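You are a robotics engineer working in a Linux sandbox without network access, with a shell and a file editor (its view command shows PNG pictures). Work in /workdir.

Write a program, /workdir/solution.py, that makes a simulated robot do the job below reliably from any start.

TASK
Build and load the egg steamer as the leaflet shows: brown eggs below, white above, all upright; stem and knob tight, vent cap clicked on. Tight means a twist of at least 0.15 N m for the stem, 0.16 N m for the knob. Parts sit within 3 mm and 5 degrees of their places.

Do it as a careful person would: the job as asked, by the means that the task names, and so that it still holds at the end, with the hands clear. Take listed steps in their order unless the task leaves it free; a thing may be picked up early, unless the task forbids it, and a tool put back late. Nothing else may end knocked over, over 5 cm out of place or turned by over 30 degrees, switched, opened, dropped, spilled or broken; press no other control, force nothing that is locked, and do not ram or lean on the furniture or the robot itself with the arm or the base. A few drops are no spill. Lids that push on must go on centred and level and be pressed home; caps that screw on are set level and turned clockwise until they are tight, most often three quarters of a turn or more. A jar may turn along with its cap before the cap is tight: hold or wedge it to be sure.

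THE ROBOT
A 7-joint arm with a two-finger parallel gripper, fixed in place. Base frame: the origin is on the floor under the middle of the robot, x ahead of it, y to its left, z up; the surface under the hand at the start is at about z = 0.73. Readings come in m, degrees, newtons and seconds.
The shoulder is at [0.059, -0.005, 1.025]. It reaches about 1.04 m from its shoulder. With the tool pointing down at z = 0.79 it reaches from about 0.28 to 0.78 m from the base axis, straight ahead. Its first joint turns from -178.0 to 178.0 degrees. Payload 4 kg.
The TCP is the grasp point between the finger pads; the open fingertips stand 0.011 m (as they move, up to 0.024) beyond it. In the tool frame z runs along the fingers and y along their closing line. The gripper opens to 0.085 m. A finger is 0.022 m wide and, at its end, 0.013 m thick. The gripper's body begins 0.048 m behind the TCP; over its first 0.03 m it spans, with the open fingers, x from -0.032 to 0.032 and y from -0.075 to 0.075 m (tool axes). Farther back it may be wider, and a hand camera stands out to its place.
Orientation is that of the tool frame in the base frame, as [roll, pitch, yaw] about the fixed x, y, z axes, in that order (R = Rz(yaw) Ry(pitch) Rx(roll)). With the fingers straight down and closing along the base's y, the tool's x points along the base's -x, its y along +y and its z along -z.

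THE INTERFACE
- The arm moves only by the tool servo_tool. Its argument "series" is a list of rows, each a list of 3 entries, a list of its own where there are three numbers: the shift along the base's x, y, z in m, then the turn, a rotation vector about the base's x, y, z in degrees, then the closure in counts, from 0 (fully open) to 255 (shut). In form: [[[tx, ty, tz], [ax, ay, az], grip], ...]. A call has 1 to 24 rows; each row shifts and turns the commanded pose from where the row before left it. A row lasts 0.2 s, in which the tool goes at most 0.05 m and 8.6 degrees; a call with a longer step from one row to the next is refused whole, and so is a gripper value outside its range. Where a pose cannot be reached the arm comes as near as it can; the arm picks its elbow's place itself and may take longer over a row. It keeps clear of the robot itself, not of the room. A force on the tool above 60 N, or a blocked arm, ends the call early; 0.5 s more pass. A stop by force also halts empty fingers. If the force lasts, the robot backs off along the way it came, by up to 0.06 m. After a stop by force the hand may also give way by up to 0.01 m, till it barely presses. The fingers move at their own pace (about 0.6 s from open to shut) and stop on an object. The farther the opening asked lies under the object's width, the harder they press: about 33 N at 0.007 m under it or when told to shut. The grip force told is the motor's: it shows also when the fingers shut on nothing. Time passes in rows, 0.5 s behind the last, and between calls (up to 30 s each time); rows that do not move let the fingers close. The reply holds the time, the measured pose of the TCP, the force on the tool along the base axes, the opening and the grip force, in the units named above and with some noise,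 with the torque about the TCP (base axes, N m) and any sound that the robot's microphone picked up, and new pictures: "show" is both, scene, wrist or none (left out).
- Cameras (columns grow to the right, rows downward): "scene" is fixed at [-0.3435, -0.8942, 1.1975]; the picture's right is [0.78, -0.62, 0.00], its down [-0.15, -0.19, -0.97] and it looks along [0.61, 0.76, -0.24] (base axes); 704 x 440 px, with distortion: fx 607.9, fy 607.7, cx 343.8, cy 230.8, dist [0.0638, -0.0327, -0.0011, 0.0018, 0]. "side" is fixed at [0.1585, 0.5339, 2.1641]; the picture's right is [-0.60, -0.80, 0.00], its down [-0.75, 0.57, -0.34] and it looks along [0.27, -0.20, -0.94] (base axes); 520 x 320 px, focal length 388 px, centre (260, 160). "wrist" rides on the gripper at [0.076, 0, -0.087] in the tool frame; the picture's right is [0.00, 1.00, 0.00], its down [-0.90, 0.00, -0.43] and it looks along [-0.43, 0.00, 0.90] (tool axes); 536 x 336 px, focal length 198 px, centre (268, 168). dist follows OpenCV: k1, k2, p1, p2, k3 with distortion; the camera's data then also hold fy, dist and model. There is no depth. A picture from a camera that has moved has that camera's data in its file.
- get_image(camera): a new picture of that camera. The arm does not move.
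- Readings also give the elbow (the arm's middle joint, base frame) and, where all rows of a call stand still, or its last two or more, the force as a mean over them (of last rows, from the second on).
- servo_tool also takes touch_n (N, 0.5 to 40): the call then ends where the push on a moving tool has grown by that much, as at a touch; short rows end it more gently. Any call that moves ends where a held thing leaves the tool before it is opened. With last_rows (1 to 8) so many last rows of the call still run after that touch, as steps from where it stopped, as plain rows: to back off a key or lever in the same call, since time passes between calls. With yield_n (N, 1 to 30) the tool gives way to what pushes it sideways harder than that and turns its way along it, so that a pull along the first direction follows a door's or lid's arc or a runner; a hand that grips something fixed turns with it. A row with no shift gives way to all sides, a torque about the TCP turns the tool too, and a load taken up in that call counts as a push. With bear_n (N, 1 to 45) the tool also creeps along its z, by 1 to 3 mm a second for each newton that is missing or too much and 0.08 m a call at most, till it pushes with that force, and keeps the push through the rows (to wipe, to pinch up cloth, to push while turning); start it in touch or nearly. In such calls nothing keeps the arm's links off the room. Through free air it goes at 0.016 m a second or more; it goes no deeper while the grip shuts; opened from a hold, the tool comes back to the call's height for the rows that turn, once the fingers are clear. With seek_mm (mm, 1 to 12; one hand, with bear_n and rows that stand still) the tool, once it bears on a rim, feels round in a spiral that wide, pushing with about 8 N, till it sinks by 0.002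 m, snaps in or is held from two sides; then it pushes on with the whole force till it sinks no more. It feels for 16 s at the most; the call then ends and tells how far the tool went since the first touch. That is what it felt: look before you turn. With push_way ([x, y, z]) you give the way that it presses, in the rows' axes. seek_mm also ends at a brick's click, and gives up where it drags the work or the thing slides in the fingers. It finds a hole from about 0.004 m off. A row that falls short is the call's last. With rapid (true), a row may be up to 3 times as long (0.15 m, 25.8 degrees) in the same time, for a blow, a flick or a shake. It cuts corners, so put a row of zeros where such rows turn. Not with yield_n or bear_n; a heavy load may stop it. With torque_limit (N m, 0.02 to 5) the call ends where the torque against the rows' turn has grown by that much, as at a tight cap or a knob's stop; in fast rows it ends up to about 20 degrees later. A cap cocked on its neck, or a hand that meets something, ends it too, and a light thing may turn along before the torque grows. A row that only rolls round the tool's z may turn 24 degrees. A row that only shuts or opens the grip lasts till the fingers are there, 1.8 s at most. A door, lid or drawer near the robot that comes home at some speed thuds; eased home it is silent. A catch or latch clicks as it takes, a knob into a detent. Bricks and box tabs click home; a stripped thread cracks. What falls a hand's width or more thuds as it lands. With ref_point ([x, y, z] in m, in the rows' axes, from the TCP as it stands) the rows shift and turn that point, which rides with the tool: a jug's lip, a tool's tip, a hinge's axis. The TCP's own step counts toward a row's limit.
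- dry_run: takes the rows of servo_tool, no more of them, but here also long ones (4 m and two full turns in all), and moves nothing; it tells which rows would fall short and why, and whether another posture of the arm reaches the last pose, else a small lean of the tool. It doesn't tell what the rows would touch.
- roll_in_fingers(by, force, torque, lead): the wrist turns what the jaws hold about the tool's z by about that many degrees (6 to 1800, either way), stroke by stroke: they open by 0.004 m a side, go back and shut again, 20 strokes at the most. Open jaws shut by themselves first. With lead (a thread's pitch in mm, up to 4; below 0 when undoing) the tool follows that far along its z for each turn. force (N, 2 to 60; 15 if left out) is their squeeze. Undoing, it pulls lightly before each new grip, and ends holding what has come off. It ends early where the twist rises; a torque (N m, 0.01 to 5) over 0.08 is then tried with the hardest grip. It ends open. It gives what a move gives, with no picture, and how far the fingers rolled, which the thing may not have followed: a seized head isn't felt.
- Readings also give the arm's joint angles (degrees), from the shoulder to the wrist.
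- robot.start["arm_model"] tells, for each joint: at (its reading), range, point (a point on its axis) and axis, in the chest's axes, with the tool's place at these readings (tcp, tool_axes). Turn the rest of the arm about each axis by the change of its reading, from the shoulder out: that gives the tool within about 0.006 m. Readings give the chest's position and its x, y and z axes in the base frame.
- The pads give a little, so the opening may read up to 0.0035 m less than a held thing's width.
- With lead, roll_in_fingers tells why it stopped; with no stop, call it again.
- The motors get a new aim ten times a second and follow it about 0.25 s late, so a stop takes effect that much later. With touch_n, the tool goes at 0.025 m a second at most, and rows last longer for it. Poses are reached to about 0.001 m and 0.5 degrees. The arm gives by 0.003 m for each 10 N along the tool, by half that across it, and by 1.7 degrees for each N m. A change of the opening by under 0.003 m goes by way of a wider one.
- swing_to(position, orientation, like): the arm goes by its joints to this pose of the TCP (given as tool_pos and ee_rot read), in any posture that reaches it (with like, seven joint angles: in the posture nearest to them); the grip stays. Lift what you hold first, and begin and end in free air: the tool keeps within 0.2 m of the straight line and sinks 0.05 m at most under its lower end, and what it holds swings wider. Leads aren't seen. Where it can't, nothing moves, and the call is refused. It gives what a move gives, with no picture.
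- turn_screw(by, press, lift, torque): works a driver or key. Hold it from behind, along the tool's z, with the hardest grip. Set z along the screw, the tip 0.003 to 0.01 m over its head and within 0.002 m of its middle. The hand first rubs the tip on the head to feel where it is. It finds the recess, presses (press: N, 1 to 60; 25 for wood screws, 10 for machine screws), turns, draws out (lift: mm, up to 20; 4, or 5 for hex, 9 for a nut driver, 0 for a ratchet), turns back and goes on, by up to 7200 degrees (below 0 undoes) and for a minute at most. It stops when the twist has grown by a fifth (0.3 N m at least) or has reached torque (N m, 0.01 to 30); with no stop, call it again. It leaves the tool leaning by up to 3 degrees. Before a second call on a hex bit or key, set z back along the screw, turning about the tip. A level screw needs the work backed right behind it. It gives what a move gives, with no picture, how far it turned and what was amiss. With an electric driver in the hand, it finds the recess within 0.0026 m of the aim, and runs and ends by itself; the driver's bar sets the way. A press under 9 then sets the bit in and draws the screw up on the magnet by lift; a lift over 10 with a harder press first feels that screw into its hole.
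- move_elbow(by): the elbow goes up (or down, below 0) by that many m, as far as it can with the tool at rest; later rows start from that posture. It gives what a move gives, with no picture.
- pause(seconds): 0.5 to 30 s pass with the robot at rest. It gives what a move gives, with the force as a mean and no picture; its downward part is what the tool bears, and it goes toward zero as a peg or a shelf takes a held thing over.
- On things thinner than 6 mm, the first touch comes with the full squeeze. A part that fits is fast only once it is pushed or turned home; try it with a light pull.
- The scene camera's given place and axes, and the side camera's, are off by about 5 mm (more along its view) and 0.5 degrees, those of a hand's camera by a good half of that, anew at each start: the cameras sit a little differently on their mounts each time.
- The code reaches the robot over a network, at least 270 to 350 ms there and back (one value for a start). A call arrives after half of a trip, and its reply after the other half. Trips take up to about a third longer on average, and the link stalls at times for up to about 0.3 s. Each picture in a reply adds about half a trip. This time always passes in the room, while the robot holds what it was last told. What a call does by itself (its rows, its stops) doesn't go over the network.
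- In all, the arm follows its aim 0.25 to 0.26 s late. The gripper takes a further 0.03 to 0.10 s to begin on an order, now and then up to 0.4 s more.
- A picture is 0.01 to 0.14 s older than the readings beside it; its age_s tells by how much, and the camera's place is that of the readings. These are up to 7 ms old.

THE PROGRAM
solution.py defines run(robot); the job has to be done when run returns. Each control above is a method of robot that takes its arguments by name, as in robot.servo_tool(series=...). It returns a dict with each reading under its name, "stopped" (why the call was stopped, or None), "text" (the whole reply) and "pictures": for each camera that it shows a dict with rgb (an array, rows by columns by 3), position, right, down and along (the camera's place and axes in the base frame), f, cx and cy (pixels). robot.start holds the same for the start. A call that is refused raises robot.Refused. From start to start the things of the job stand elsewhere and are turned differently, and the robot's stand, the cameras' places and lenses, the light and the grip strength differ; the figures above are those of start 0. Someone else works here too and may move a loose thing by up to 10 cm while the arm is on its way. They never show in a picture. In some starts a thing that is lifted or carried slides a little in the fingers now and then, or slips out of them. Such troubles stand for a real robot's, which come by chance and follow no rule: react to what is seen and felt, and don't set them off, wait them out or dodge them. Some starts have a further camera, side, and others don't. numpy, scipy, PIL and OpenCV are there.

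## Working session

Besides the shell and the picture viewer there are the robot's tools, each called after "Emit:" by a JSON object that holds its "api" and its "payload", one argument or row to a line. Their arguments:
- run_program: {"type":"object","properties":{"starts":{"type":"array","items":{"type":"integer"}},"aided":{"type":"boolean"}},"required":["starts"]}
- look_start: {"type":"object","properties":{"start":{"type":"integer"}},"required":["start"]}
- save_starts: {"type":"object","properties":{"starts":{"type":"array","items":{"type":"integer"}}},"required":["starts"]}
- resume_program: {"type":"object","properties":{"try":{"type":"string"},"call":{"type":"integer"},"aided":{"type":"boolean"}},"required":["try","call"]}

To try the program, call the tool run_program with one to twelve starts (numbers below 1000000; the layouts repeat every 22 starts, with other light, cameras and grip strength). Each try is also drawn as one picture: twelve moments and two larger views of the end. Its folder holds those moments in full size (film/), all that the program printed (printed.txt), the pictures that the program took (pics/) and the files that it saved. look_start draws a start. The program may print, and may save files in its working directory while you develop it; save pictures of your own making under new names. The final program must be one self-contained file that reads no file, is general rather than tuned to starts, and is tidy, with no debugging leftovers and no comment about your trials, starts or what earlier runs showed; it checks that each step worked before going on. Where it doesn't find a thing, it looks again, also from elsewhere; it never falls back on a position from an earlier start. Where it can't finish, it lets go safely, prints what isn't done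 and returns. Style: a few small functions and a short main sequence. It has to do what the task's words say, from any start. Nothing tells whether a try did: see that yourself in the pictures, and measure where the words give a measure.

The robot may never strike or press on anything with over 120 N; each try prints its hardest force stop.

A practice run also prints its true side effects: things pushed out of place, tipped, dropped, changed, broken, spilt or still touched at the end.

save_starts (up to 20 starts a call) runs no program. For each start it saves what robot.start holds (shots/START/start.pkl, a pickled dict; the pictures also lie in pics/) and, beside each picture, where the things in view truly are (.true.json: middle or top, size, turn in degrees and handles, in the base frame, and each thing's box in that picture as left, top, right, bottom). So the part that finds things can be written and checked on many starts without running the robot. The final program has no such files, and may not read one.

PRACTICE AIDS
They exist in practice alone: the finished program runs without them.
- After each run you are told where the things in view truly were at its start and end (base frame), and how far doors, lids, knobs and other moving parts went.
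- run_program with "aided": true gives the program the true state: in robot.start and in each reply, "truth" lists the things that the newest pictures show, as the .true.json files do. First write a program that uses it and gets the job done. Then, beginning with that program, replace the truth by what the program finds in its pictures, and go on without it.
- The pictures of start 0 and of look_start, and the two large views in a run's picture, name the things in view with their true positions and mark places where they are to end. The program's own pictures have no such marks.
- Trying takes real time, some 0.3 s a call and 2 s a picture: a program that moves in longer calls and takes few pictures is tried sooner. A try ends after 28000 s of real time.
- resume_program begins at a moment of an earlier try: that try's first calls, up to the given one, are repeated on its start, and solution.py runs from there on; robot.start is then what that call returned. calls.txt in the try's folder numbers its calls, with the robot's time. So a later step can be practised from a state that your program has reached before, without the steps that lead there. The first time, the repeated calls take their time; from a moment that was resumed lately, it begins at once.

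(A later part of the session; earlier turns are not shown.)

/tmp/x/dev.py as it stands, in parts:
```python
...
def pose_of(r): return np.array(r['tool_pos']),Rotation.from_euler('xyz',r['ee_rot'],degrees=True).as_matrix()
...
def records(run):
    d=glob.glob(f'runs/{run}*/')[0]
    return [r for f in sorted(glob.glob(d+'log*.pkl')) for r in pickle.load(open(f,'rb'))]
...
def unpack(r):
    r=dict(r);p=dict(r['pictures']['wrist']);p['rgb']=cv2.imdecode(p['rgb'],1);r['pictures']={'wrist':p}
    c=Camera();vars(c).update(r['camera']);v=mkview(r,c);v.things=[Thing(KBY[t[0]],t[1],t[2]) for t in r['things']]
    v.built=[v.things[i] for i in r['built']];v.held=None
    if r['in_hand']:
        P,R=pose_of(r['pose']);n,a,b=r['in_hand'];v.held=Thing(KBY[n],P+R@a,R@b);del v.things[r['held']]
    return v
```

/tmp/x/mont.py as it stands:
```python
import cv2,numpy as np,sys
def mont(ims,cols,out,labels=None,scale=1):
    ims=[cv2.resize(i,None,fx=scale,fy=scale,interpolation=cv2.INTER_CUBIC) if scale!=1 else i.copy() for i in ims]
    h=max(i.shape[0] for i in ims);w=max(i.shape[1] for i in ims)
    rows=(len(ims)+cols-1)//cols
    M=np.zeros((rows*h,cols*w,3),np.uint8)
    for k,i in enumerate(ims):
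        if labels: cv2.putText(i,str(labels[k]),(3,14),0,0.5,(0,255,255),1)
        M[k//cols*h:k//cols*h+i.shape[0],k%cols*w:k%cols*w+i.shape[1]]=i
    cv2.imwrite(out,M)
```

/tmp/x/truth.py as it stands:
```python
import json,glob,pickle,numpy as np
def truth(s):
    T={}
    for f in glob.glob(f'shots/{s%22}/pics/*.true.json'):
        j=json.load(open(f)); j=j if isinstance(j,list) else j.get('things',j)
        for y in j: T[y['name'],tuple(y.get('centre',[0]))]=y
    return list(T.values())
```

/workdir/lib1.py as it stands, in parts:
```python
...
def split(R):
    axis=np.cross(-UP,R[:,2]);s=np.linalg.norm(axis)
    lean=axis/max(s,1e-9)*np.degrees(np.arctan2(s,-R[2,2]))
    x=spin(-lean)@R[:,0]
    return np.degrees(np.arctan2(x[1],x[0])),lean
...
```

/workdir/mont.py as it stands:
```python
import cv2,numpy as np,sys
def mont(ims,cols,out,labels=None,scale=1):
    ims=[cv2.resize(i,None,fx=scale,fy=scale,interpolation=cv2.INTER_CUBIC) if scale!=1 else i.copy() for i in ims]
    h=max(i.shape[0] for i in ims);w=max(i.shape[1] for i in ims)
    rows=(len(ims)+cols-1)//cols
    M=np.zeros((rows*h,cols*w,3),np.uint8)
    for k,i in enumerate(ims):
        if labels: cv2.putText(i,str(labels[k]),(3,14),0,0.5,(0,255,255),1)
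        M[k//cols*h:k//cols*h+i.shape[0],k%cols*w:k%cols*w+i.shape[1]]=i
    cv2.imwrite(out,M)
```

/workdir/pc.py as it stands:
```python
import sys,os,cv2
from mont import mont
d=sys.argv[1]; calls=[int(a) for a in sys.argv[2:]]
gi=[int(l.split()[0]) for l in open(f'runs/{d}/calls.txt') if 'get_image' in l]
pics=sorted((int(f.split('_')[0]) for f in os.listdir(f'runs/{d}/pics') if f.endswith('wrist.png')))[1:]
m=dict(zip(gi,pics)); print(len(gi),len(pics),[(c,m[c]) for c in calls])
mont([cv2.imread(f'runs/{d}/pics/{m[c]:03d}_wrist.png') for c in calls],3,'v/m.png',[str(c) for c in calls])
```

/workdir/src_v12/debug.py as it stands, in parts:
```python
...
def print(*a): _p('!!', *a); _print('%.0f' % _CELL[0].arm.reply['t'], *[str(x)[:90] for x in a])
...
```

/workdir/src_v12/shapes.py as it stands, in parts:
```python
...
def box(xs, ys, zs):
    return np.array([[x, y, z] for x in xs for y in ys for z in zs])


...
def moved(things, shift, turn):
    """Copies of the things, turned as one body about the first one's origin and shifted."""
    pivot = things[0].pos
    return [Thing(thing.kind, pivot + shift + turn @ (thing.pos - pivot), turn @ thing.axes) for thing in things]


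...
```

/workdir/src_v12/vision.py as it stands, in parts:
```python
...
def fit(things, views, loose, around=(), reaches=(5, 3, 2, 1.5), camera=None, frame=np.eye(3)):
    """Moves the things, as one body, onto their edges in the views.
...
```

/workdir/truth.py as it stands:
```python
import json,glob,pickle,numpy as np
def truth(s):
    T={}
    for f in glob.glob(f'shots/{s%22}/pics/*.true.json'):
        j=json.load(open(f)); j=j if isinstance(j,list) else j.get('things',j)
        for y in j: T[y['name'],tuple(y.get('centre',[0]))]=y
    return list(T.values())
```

View /workdir/v/m1.png

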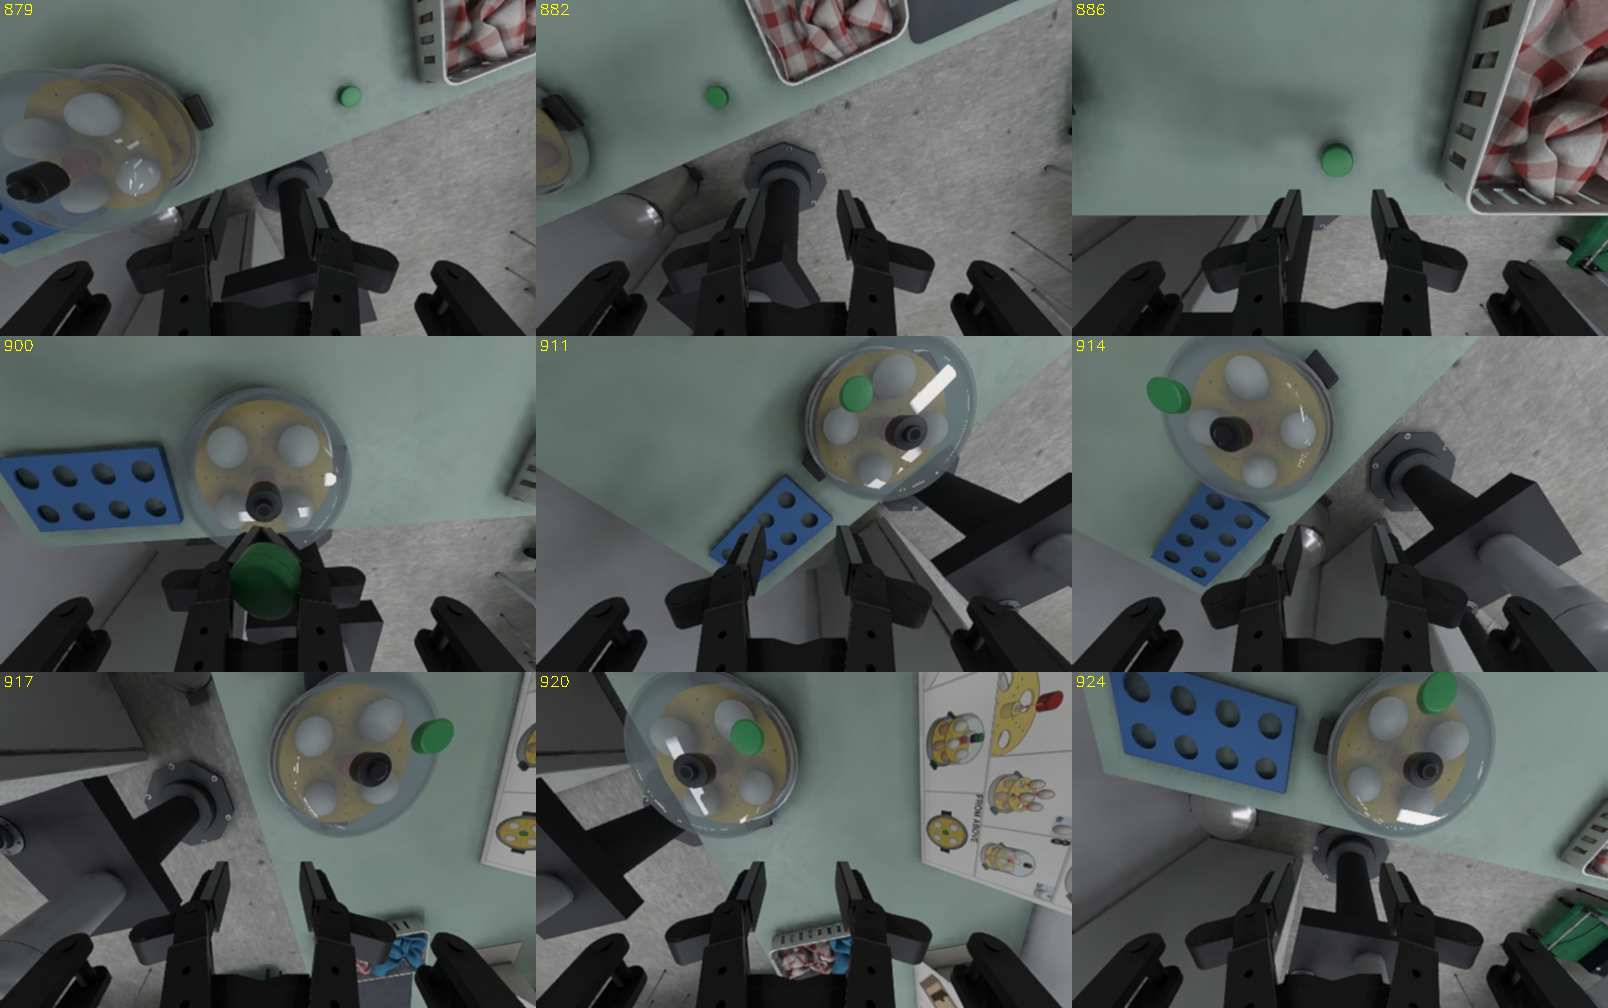

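View /workdir/v/m.png

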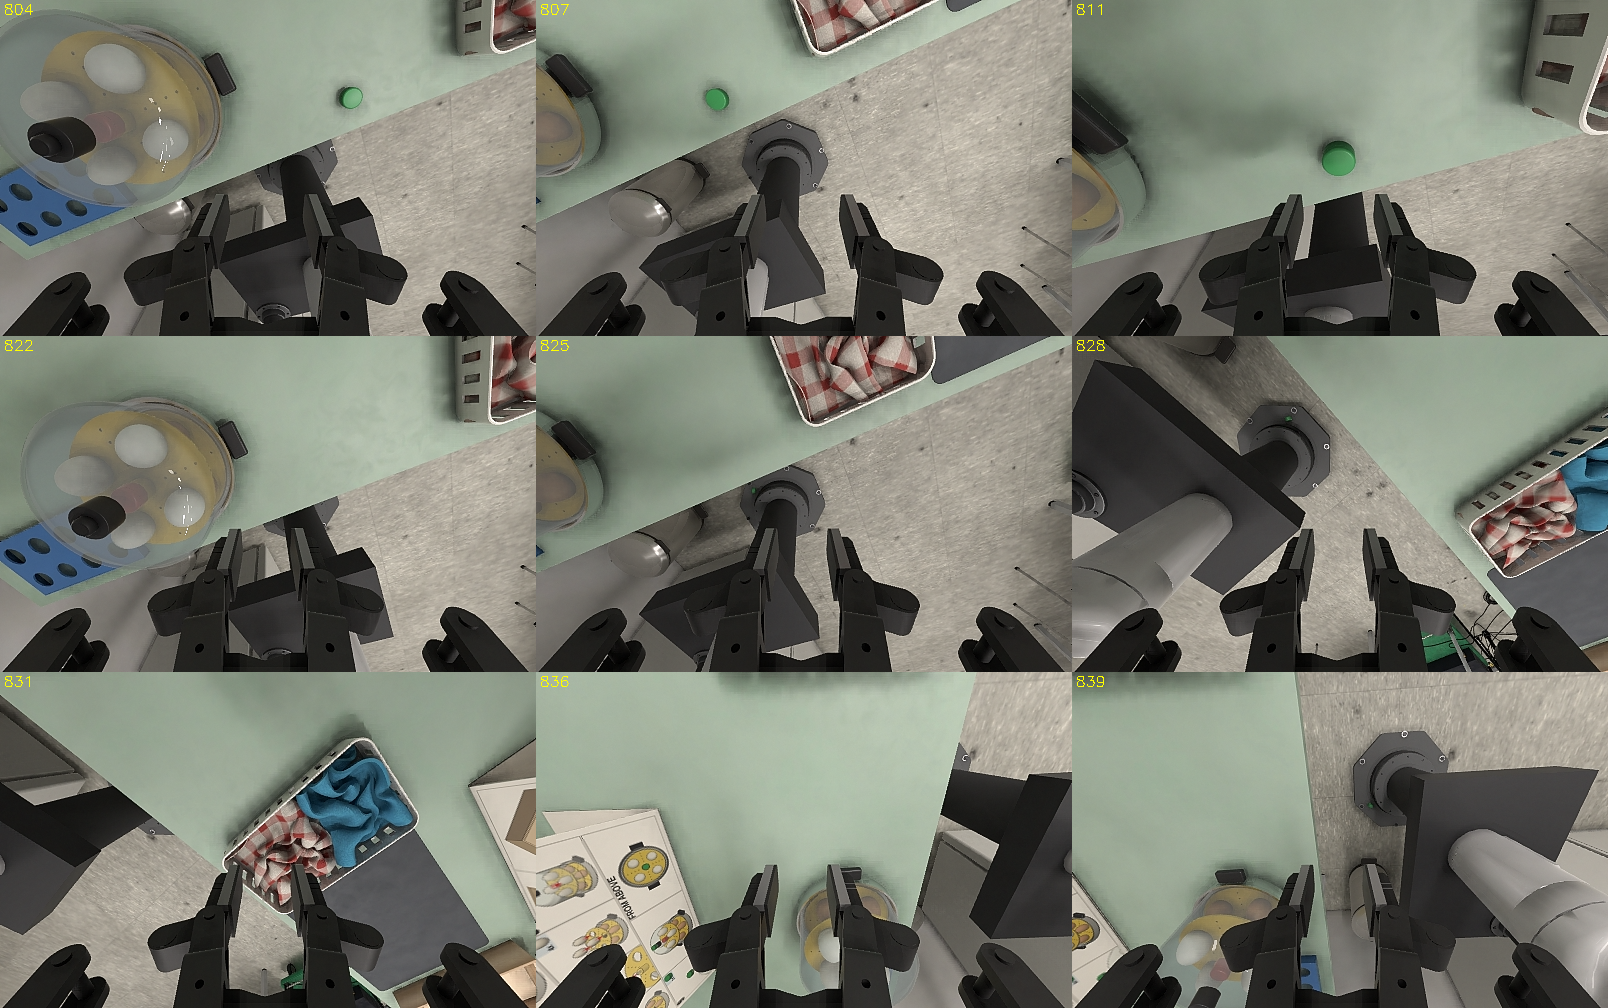

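```bash
cd /workdir && cat src/debug.py | head -150; cat fv.py t60.py; ls runs | tail -60 | tr '\n' ' '
```

```text
# ======== development only
import pickle, traceback, time, functools, sys
np.set_printoptions(precision=4, suppress=True, linewidth=220)
_LOG, _OUT, _CELL, _TAG = [], [], [], ['']
def _p(*a):
    c = _CELL[0]; _OUT.append('%6.1f ' % c.arm.reply['t'] + ' '.join(str(x) for x in a))
def _true(thing):
    names = {'rack': 'egg rack', 'pan': 'steamer pan', 'dome': 'steamer dome', 'brown egg': 'large egg', 'white egg': 'large egg'}
    T = [t for t in (_LOG[-1]['truth'] or []) if t['name'] == names.get(thing.kind.name, thing.kind.name)] if _LOG else []
    if not T: return ''
    t = min(T, key=lambda t: np.linalg.norm(np.array(t['centre']) - thing.pos))
    return 'TRUE %s yaw %s tilt %s' % (t['centre'], t['yaw'], t['tilt'])
def _d(t): return '%s %s tilt %.1f@%.0f yaw %.1f' % (t.kind.name, t.pos.round(4), t.tilt(), bearing(t.axes[:, 2]), bearing(t.axes[:, 0]))
def _state(c):
    T = c.things; ix = lambda t: T.index(t) if t in T else None
    return dict(things=[(t.kind.name, t.pos.copy(), t.axes.copy()) for t in T], built=[ix(t) for t in c.built], held=c.held and ix(c.held),
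                in_hand=c.held and (c.held.kind.name, c.in_hand.pos.copy(), c.in_hand.axes.copy()), camera=dict(vars(c.camera)), source=c.source, grip=c.arm.grip)
_STATES = {}
class _Robot:
    def __init__(s, r): s.r, s.start, s.Refused, s.n = r, r.start, r.Refused, 0
    def __getattr__(s, name):
        def call(**kw):
            out = getattr(s.r, name)(**kw); s.n += 1; c = _CELL[0]
            if name == 'get_image':
                p = out['pictures']['wrist']
                _LOG.append(dict(tag=_TAG[0], t=c.arm.reply['t'], pictures={'wrist': {**p, 'rgb': cv2.imencode('.png', p['rgb'])[1]}}, truth=out.get('truth'), pose={k: v for k, v in c.arm.reply.items() if k not in ('pictures', 'truth')}, **_state(c)))
                _p('   pic', len(_LOG) - 1, _TAG[0])
            else:
                ex = [l for l in out['text'].split('\n') if l and l.split(':')[0] not in ('t', 'tool_pos', 'ee_rot', 'contact_force', 'moment', 'width', 'finger_force', 'joint angles', 'elbow', 'chest position', 'chest axes', "joints allow a turn about the tool's z of")]
                ex = [l.replace('the force on the tool changed by as much as was asked', 'TOUCH').split('; the commanded')[0] for l in ex]
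                _p('     #%d' % s.n, name.replace('servo_tool', 'st'), len(kw.get('series', [])), {k: v for k, v in kw.items() if k not in ('series', 'position', 'orientation', 'like')} or '', out['tool_pos'], 'F', out['contact_force'], 'Mz', out['moment'][2], 'w', out['width'], out['finger_force'], 'q', np.round(out['joint angles']).astype(int).tolist(), ex or '')
            return out
        return call
def _wrap(owner, name, after=None):
    f = getattr(owner, name) if isinstance(owner, type) else owner[name]
    @functools.wraps(f)
    def g(*a, **k):
        old = _TAG[0]
        if after is None: _TAG[0] = name; _p('>', name, *[x.kind.name if isinstance(x, Thing) else x.name for x in a if isinstance(x, (Thing, Kind))])
        try: r = f(*a, **k)
        finally: _TAG[0] = old
        if after: after(r, *a, **k)
        return r
    setattr(owner, name, g) if isinstance(owner, type) else owner.__setitem__(name, g)
for _n in ('hunt', 'locate', 'reach', 'recover', 'put_down', 'stand_up', 'lay_open'): _wrap(Cell, _n)
for _n in ('seat_egg', 'inspect', 'centre'): _wrap(globals(), _n)
def _fit(r, things, views, *a, **k):
    who = sys._getframe(2).f_code.co_name
    if who == 'measure': who = sys._getframe(3).f_code.co_name
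    if who == 'update' and sys._getframe(4).f_code.co_name == 'locate' and sys._getframe(4).f_locals['thing'] is not things[0]:
        if r[0] > 0.5: return
        who = 'neighbour'
    if who not in ('examine', '<listcomp>') and (who != 'check_hold' or r[0] > 0.6): _p('  fit', who, '%dv %dt' % (len(views), len(things)), 'q %.2f' % r[0], _d(r[1][0]), _true(r[1][0]))
_wrap(globals(), 'fit', _fit)
_wrap(globals(), 'search', lambda r, m, v, k, e, l: e < 0.5 and _p('  search', m[0].kind.name, [_d(x[0]) for x in r]))
_wrap(Cell, 'carried', lambda r, c: sys._getframe(2).f_code.co_name in ('check_hold', 'release') and _p('  held', sys._getframe(2).f_code.co_name, _d(r)))
_wrap(Cell, 'plan_grasp', lambda r, c, t, *v: _p('  grasp heading %.0f tilt %.0f breadth %.4f' % (wrap(bearing(r[:, 0]) - azimuth(t.pos)), between(r[:, 2], -UP), breadth(t, r))))
_wrap(Cell, 'plan_place', lambda r, c, s, *a: _p('  place heading %.0f tilt %.0f' % (wrap(bearing(r[1][:, 0]) - azimuth(s[r[0]])), between(r[1][:, 2], -UP)), r[2], 'seat', s[r[0]]))
_wrap(Cell, 'clearing', lambda r, *a: _p('  clearing', r))
_wrap(globals(), 'contrast', lambda r, *a: _p('  contrast %.2f' % r))
_init = Cell.__init__
RESUME = None
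def _cell(s, robot):
    _CELL[:] = [s]; _init(s, robot)
    if RESUME:
        K = {k.name: k for k in LARGE + SMALL}; R = RESUME; A = np.array
        s.things = [Thing(K[n], A(p), A(a)) for n, p, a in R['things']]; s.built = [s.things[i] for i in R['built']]
        vars(s.camera).update({k: A(v, np.float32) if k == 'table_colour' else A(v) for k, v in R['camera'].items()}); s.arm.grip = R['grip']
        del STEPS[:R['step']]
Cell.__init__ = _cell
_attempt = attempt
def attempt(cell, step, *a):
    name = [i for i, s in enumerate(_ALL) if s[1].__name__ == step.__name__ and s[2:] == a and i not in _STATES and i >= (RESUME['step'] if RESUME else 0)]
    if name:
        _TAG[0] = step.__name__; _p('=== step', name[0], _ALL[name[0]][0], 'after call', cell.arm.robot.n); _STATES[name[0]] = dict(_state(cell), call=cell.arm.robot.n + (RESUME['call'] if RESUME else 0), step=name[0])
    return _attempt(cell, step, *a)
_ALL = list(STEPS)
_print = print
def print(*a): _p('!!', *a); _print('%.0f' % _CELL[0].arm.reply['t'], *[str(x)[:90] for x in a])
_run = run
def run(robot):
    t0 = time.time()
    try: _run(_Robot(robot))
    except Exception: _p(traceback.format_exc()); _print(traceback.format_exc()[-700:])
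    open('trace.txt', 'w').write('\n'.join(_OUT)); [pickle.dump(_LOG[i:i + 80], open('log%d.pkl' % (i // 80), 'wb')) for i in range(0, len(_LOG), 80)]; pickle.dump(_STATES, open('states.pkl', 'wb')); _print('wall %.0f' % (time.time() - t0))
from dev import *
import json
def pv(d,k,cam):
    j=json.load(open(f'runs/{d}/pics/{k:03d}_wrist.json'));j['rgb']=cv2.imread(f'runs/{d}/pics/{k:03d}_wrist.png')[:,:,::-1].copy()
    return View(j,cam)
def ray(v,px,z):
    r=v.axes@np.r_[(np.array(px)-v.centre)/v.focal,1];return v.pos+r*(z-v.pos[2])/r[2]
def final_views(d,ks,widths=(0.045,0.06)):
    cam=Camera();vars(cam).update(pickle.load(open(f'/tmp/cam_{d}.pkl','rb')));out=[]
    for k in ks:
        v=pv(d,k,cam);ax=Rotation.from_matrix(v.axes@np.array([[0,1,0],[-.9,0,-.43],[-.43,0,.9]])).as_matrix();p=v.pos-ax@CAMERA
        v.clear=v.cover([p+b@ax.T for w in widths for b in finger_pieces(w)]);v.tcp=p;v.k=k;out.append(v)
    return cam,out
from fv import *
d=sys.argv[1];ks=sorted(int(os.path.basename(f)[:3]) for f in glob.glob(f'runs/{d}/pics/*_wrist.png'))[1:] if (os:=__import__('os')) else 0
cam=Camera()
def V(k):
    v=pv(d,k,cam);ax=v.axes@np.array([[0,1,0],[-.9,0,-.43],[-.43,0,.9]]);ax=Rotation.from_matrix(ax).as_matrix();p=v.pos-ax@CAMERA
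    v.clear=v.cover([p+b@ax.T for b in finger_pieces(0.045)]+[p+b@ax.T for b in finger_pieces(0.06)]);v.tcp=p;v.k=k;return v
views=[V(k) for k in ks[:11]]
c=fake_cell(cam);racks=c.find(RACK,views[:6],[],.25);rack=min(racks[:2],key=lambda t:np.hypot(*t.pos[:2]))
q,(rack,)=fit([rack],views,[0.01,0.01,0.01,0,0,5],(),(8,5,3,2,1.5,1.5),cam)
cam.table,cam.table_colour=rack.pos[2],np.median(np.vstack([sample(v.rgb,v.project(rack.place(lathe((0.1,0))))) for v in views[-5:]]),0)
print(q,cam.shift,cam.turn,cam.table)
pickle.dump(vars(cam),open(f'/tmp/cam_{d}.pkl','wb'))
036_start138 037_start139 037_start140 037_start141 037_start142 037_start143 037_start144 037_start145 037_start146 037_start147 037_start148 037_start149 037_start150 038_start0 038_start1 038_start5 039_start0 039_start1 039_start5 040_start0 040_start1 040_start14 040_start24 040_start5 040_start7 041_start1 041_start14 041_start5 042_start151 042_start152 042_start153 042_start154 042_start155 042_start156 042_start157 042_start158 042_start159 042_start160 042_start161 042_start162 043_start0 043_start10 043_start14 043_start159 043_start17 043_start2 043_start20 043_start21 044_start163 044_start164 044_start165 044_start166 044_start167 044_start168 044_start169 044_start170 044_start171 044_start172 044_start173 044_start174 
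```

```bash
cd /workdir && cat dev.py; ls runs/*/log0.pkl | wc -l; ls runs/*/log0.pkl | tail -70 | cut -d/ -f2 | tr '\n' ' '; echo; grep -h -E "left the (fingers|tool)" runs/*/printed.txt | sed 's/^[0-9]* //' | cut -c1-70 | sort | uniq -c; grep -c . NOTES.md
```

```text
import pickle,glob,sys,time
from dataclasses import dataclass
for f in ('arm','shapes','vision','job'): exec(compile(open(f'src/{f}.py').read(),f'src/{f}.py','exec'))
from mont import mont
from truth import truth
np.set_printoptions(precision=4,suppress=True,linewidth=200)
def pose_of(r): return np.array(r['tool_pos']),Rotation.from_euler('xyz',r['ee_rot'],degrees=True).as_matrix()
def mkview(r,cam):
    p,R=pose_of(r['pose']);v=View(r['pictures']['wrist'],cam,[p+b@R.T for b in finger_pieces(r['pose']['width'])]);v.reply=r;return v
def loadlog(f,cam=None):
    cam=cam or Camera();L=pickle.load(open(f,'rb'))
    V=[]
    for t,r in L:
        v=mkview(r,cam);v.tag=t;V.append(v)
    return cam,V
def table_colour(cam,V,racks):
    S=[]
    for v in V:
        for c in racks:
            px=v.project(lathe((0.1,0),at=np.r_[c[:2],cam.table]));S.append(sample(v.rgb,px)[sample(v.clear,px)>0.99])
    cam.table_colour=np.median(np.vstack(S),0)
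    for v in V:v.sort_colours()
def draw(v,things=(),scale=3,edges=True):
    im=cv2.resize(v.rgb[:,:,::-1].astype(np.uint8),None,fx=scale,fy=scale,interpolation=cv2.INTER_CUBIC)
    for t in things:
        for p in v.project(t.place(outline(v,t)[0])):
            if abs(p).max()<2000: cv2.circle(im,tuple(((p+.5)*scale).astype(int)),1,(255,0,0),-1)
        if edges:
            for p in find_edges(v,t,1.5)[2]: cv2.circle(im,tuple(((p+.5)*scale).astype(int)),1,(0,0,255),-1)
    return im
def crop(v,t,r,size=300,edges=True):
    c=t.place(np.mean(t.kind.bodies[0],0));u=v.project(c);d=((c-v.pos)@v.axes)[2];h=r/d*v.focal;k=size/2/h
    im=cv2.warpAffine(v.rgb[:,:,::-1].astype(np.uint8),np.array([[k,0,size/2-u[0]*k],[0,k,size/2-u[1]*k]]),(size,size),flags=cv2.INTER_CUBIC)
    for P,col in ((v.project(t.place(outline(v,t)[0])),(255,0,0)),(find_edges(v,t,1.5)[2] if edges else [],(0,0,255))):
        for p in P: cv2.circle(im,tuple(((p-u)*k+size/2).round().astype(int)),1,col,-1)
    return im
NAME={'rack':'egg rack','pan':'steamer pan','dome':'steamer dome','brown egg':'large egg','white egg':'large egg'}
def trues(s,kind): return [t for t in truth(s) if t['name']==NAME.get(kind.name,kind.name)]
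def nearest_true(s,t): return min(trues(s,t.kind),key=lambda x:np.linalg.norm(np.array(x['centre'][:2])-t.pos[:2]))
FILES=sorted(glob.glob('runs/01[56]_*/log.pkl'))
def calibrated(f,verbose=False):
    s=int(f.split('start')[1].split('/')[0]);cam,V=loadlog(f)
    S=[v for v in V if v.tag in('wide','survey')]
    B=blobs(RACK,S,[.2,0],.9);table_colour(cam,V,B[:2])
    q,rack=examine(RACK,S,min(B[:2],key=lambda p:np.hypot(*p[:2])))
    C=[v for v in V if v.tag=='cal']
    q2=fit(rack,C+S,[.01,.01,.01,0,0,5],(8,5,3,2,1.5,1.5),cam);cam.table=rack.pos[2]
    if verbose: print(s,len(B),round(q,2),round(q2,2),(cam.shift*1000).round(1),cam.turn.round(2),'rack err',((rack.pos-nearest_true(s,rack)['centre']+.011*UP)*1000).round(1))
    return s,cam,V
KBY={k.name:k for k in LARGE + SMALL}
def records(run):
    d=glob.glob(f'runs/{run}*/')[0]
    return [r for f in sorted(glob.glob(d+'log*.pkl')) for r in pickle.load(open(f,'rb'))]
def load(run,cam=None,only=None):
    """debug log -> list of views; each has .reply (dict), .things, .built, .held as at that time"""
    V=[]
    for i,r in enumerate(records(run)):
        if only is not None and i not in only: V.append(None);continue
        p=r['pictures']['wrist'];p['rgb']=cv2.imdecode(p['rgb'],1)
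        c=cam
        if c is None: c=Camera();vars(c).update(r['camera'])
        v=mkview(r,c);v.tag=r['tag'];v.things=[Thing(KBY[t[0]],t[1],t[2]) for t in r['things']]
        v.built=[v.things[i] for i in r['built']] if 'built' in r else [t for t,u in zip(v.things,r['things']) if u[3]]
        v.held=None
        if r['in_hand']:
            P,R=pose_of(r['pose']);n,a,b=r['in_hand'];v.held=Thing(KBY[n],P+R@a,R@b)
            del v.things[r['held'] if 'held' in r else [u[4] for u in r['things']].index(True)]
        V.append(v)
    return V
def bgr(v): return v.rgb[:,:,::-1].astype(np.uint8)
def desc(t): return '%s %s tilt %.1f@%.0f yaw %.1f' % (t.kind.name, t.pos.round(4), t.tilt(), bearing(t.axes[:, 2]), bearing(t.axes[:, 0]))
def true_of(v,t):
    T=[u for u in v.reply['truth'] or [] if u['name']==NAME.get(t.kind.name,t.kind.name)]
    return min(T,key=lambda u:np.linalg.norm(np.array(u['centre'])-t.pos)) if T else None
def fake_cell(cam,things=(),built=()):
    c=Cell.__new__(Cell);c.camera=cam;c.things=list(things);c.built=list(built);c.overview=[];c.held=None;return c
def unpack(r):
    r=dict(r);p=dict(r['pictures']['wrist']);p['rgb']=cv2.imdecode(p['rgb'],1);r['pictures']={'wrist':p}
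    c=Camera();vars(c).update(r['camera']);v=mkview(r,c);v.things=[Thing(KBY[t[0]],t[1],t[2]) for t in r['things']]
    v.built=[v.things[i] for i in r['built']];v.held=None
    if r['in_hand']:
        P,R=pose_of(r['pose']);n,a,b=r['in_hand'];v.held=Thing(KBY[n],P+R@a,R@b);del v.things[r['held']]
    return v
76
031_start92 031_start93 031_start94 031_start95 031_start96 031_start97 031_start99 032_start104 032_start105 032_start106 032_start107 032_start108 032_start109 032_start110 032_start111 032_start112 032_start113 032_start114 032_start124 033_start114 034_start100 034_start101 034_start109 036_start127 036_start128 036_start129 036_start130 036_start131 036_start132 036_start133 036_start134 036_start135 036_start136 036_start137 036_start138 037_start139 037_start140 037_start141 037_start142 037_start143 037_start144 037_start145 037_start146 037_start147 037_start148 037_start149 037_start150 038_start0 038_start1 038_start5 039_start0 039_start1 039_start5 040_start0 040_start1 040_start14 040_start24 040_start5 040_start7 041_start1 041_start14 041_start5 043_start0 043_start10 043_start14 043_start159 043_start17 043_start2 043_start20 043_start21 
      1 Setback: the arm was stopped (stopped in row 10: the held thing left t
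      1 Setback: the arm was stopped (stopped in row 13: the held thing left t
      2 Setback: the arm was stopped (stopped in row 1: the held thing left th
      1 Setback: the arm was stopped (stopped in row 21: the held thing left t
      9 Setback: the arm was stopped (stopped in row 2: the held thing left th
     13 Setback: the arm was stopped (stopped in row 3: the held thing left th
      1 Setback: the arm was stopped (stopped in row 6: the held thing left th
      2 Setback: the arm was stopped (stopped in row 7: the held thing left th
      8 Setback: the arm was stopped (stopped in row 8: the held thing left th
      2 Setback: the arm was stopped (stopped in row 9: the held thing left th
      4 Setback: the brown egg has left the fingers
      1 Setback: the dome has left the fingers
      2 Setback: the knob has left the fingers
      1 Setback: the rack has left the fingers
      1 Setback: the vent cap has left the fingers
      4 Setback: the white egg has left the fingers
      1 the arm was stopped (stopped in row 18: the held thing left the tool; 
      1 the arm was stopped (stopped in row 24: the held thing left the tool; 
      1 the arm was stopped (stopped in row 2: the held thing left the tool; t
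      1 the rack has left the fingers; trying again
      1 the white egg has left the fingers; trying again
42
```

```bash
cd /workdir; cat > t70.py <<'EOF'
from dev import *
import os
out=[]
for d in sorted(glob.glob('runs/03[267]_*/log0.pkl'))[int(sys.argv[1])::2]:
    run=d.split('/')[1]
    for i,r in enumerate(records(run)):
        if not r['in_hand']: continue
        n=r['in_hand'][0]
        if r['tag'] in ('locate','hunt'): continue
        v=unpack(r);P,R=pose_of(r['pose']);th=v.held
        loose, reaches = [0.002, 0.0005, 0.002, 2, 3, 1], (12, 8, 5, 3, 2, 1.5)
        best=0
        for slide in box((0, 0.007, -0.007), (0,), (0, 0.007, -0.007, 0.014)):
            q,_=fit(moved([th],R@slide,np.eye(3)),[v],loose,reaches=reaches,frame=R);best=max(best,q)
            if best>0.6:break
        print(run,i,n.replace(' ','_'),'%.2f'%best,r['pose']['width'],r['pose']['finger_force'],r['tag'],flush=True)
EOF
(timeout 500 python3 t70.py 0 > /tmp/h0.txt & timeout 500 python3 t70.py 1 > /tmp/h1.txt; wait); cat /tmp/h0.txt /tmp/h1.txt > /tmp/h.txt; python3 - <<'EOF'
import numpy as np,collections
D=collections.defaultdict(list)
for l in open('/tmp/h.txt'):
    a=l.split();D[a[2]].append((float(a[3]),float(a[4]),float(a[5]),a[0],a[1]))
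for k,v in D.items():
    A=np.array([x[:3] for x in v]);print(k,len(v),'q',np.percentile(A[:,0],[0,2,10,50]).round(2),'w',np.percentile(A[:,1],[0,2,50,98,100]).round(4),'F',np.percentile(A[:,2],[0,50,100]))
    print('   ',[x for x in sorted(v) if x[0]<0.42][:10])
EOF
```

```text
rack 75 q [0.57 0.59 0.63 0.69] w [0.0247 0.0247 0.0258 0.0262 0.0262] F [12.5 30.4 43.2]
    []
stem 38 q [0.44 0.46 0.52 0.66] w [0.0213 0.0214 0.0218 0.0223 0.0224] F [16.3 30.1 42.7]
    []
brown_egg 270 q [0.56 0.66 0.74 0.84] w [0.0416 0.0419 0.0426 0.043  0.0458] F [ 5.8  14.55 36.5 ]
    []
knob 36 q [0.71 0.72 0.76 0.87] w [0.0273 0.0273 0.0277 0.028  0.028 ] F [13.9 28.8 42.9]
    []
white_egg 225 q [0.21 0.36 0.66 0.84] w [0.0417 0.0418 0.0426 0.0431 0.0434] F [ 6.5 15.  27. ]
    [(0.21, 0.0427, 18.2, '037_start148', '144'), (0.23, 0.0428, 26.4, '036_start133', '164'), (0.24, 0.0423, 18.4, '036_start136', '195'), (0.32, 0.0418, 23.3, '036_start133', '146'), (0.33, 0.0421, 17.4, '032_start111', '172'), (0.39, 0.0422, 20.3, '032_start111', '140')]
dome 33 q [0.94 0.94 0.95 0.97] w [0.0314 0.0314 0.0317 0.0322 0.0322] F [16.6 32.2 43. ]
    []
vent_cap 47 q [0.66 0.68 0.75 0.83] w [0.0295 0.0295 0.0297 0.0303 0.0303] F [17.1 34.7 43.1]
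    []
```

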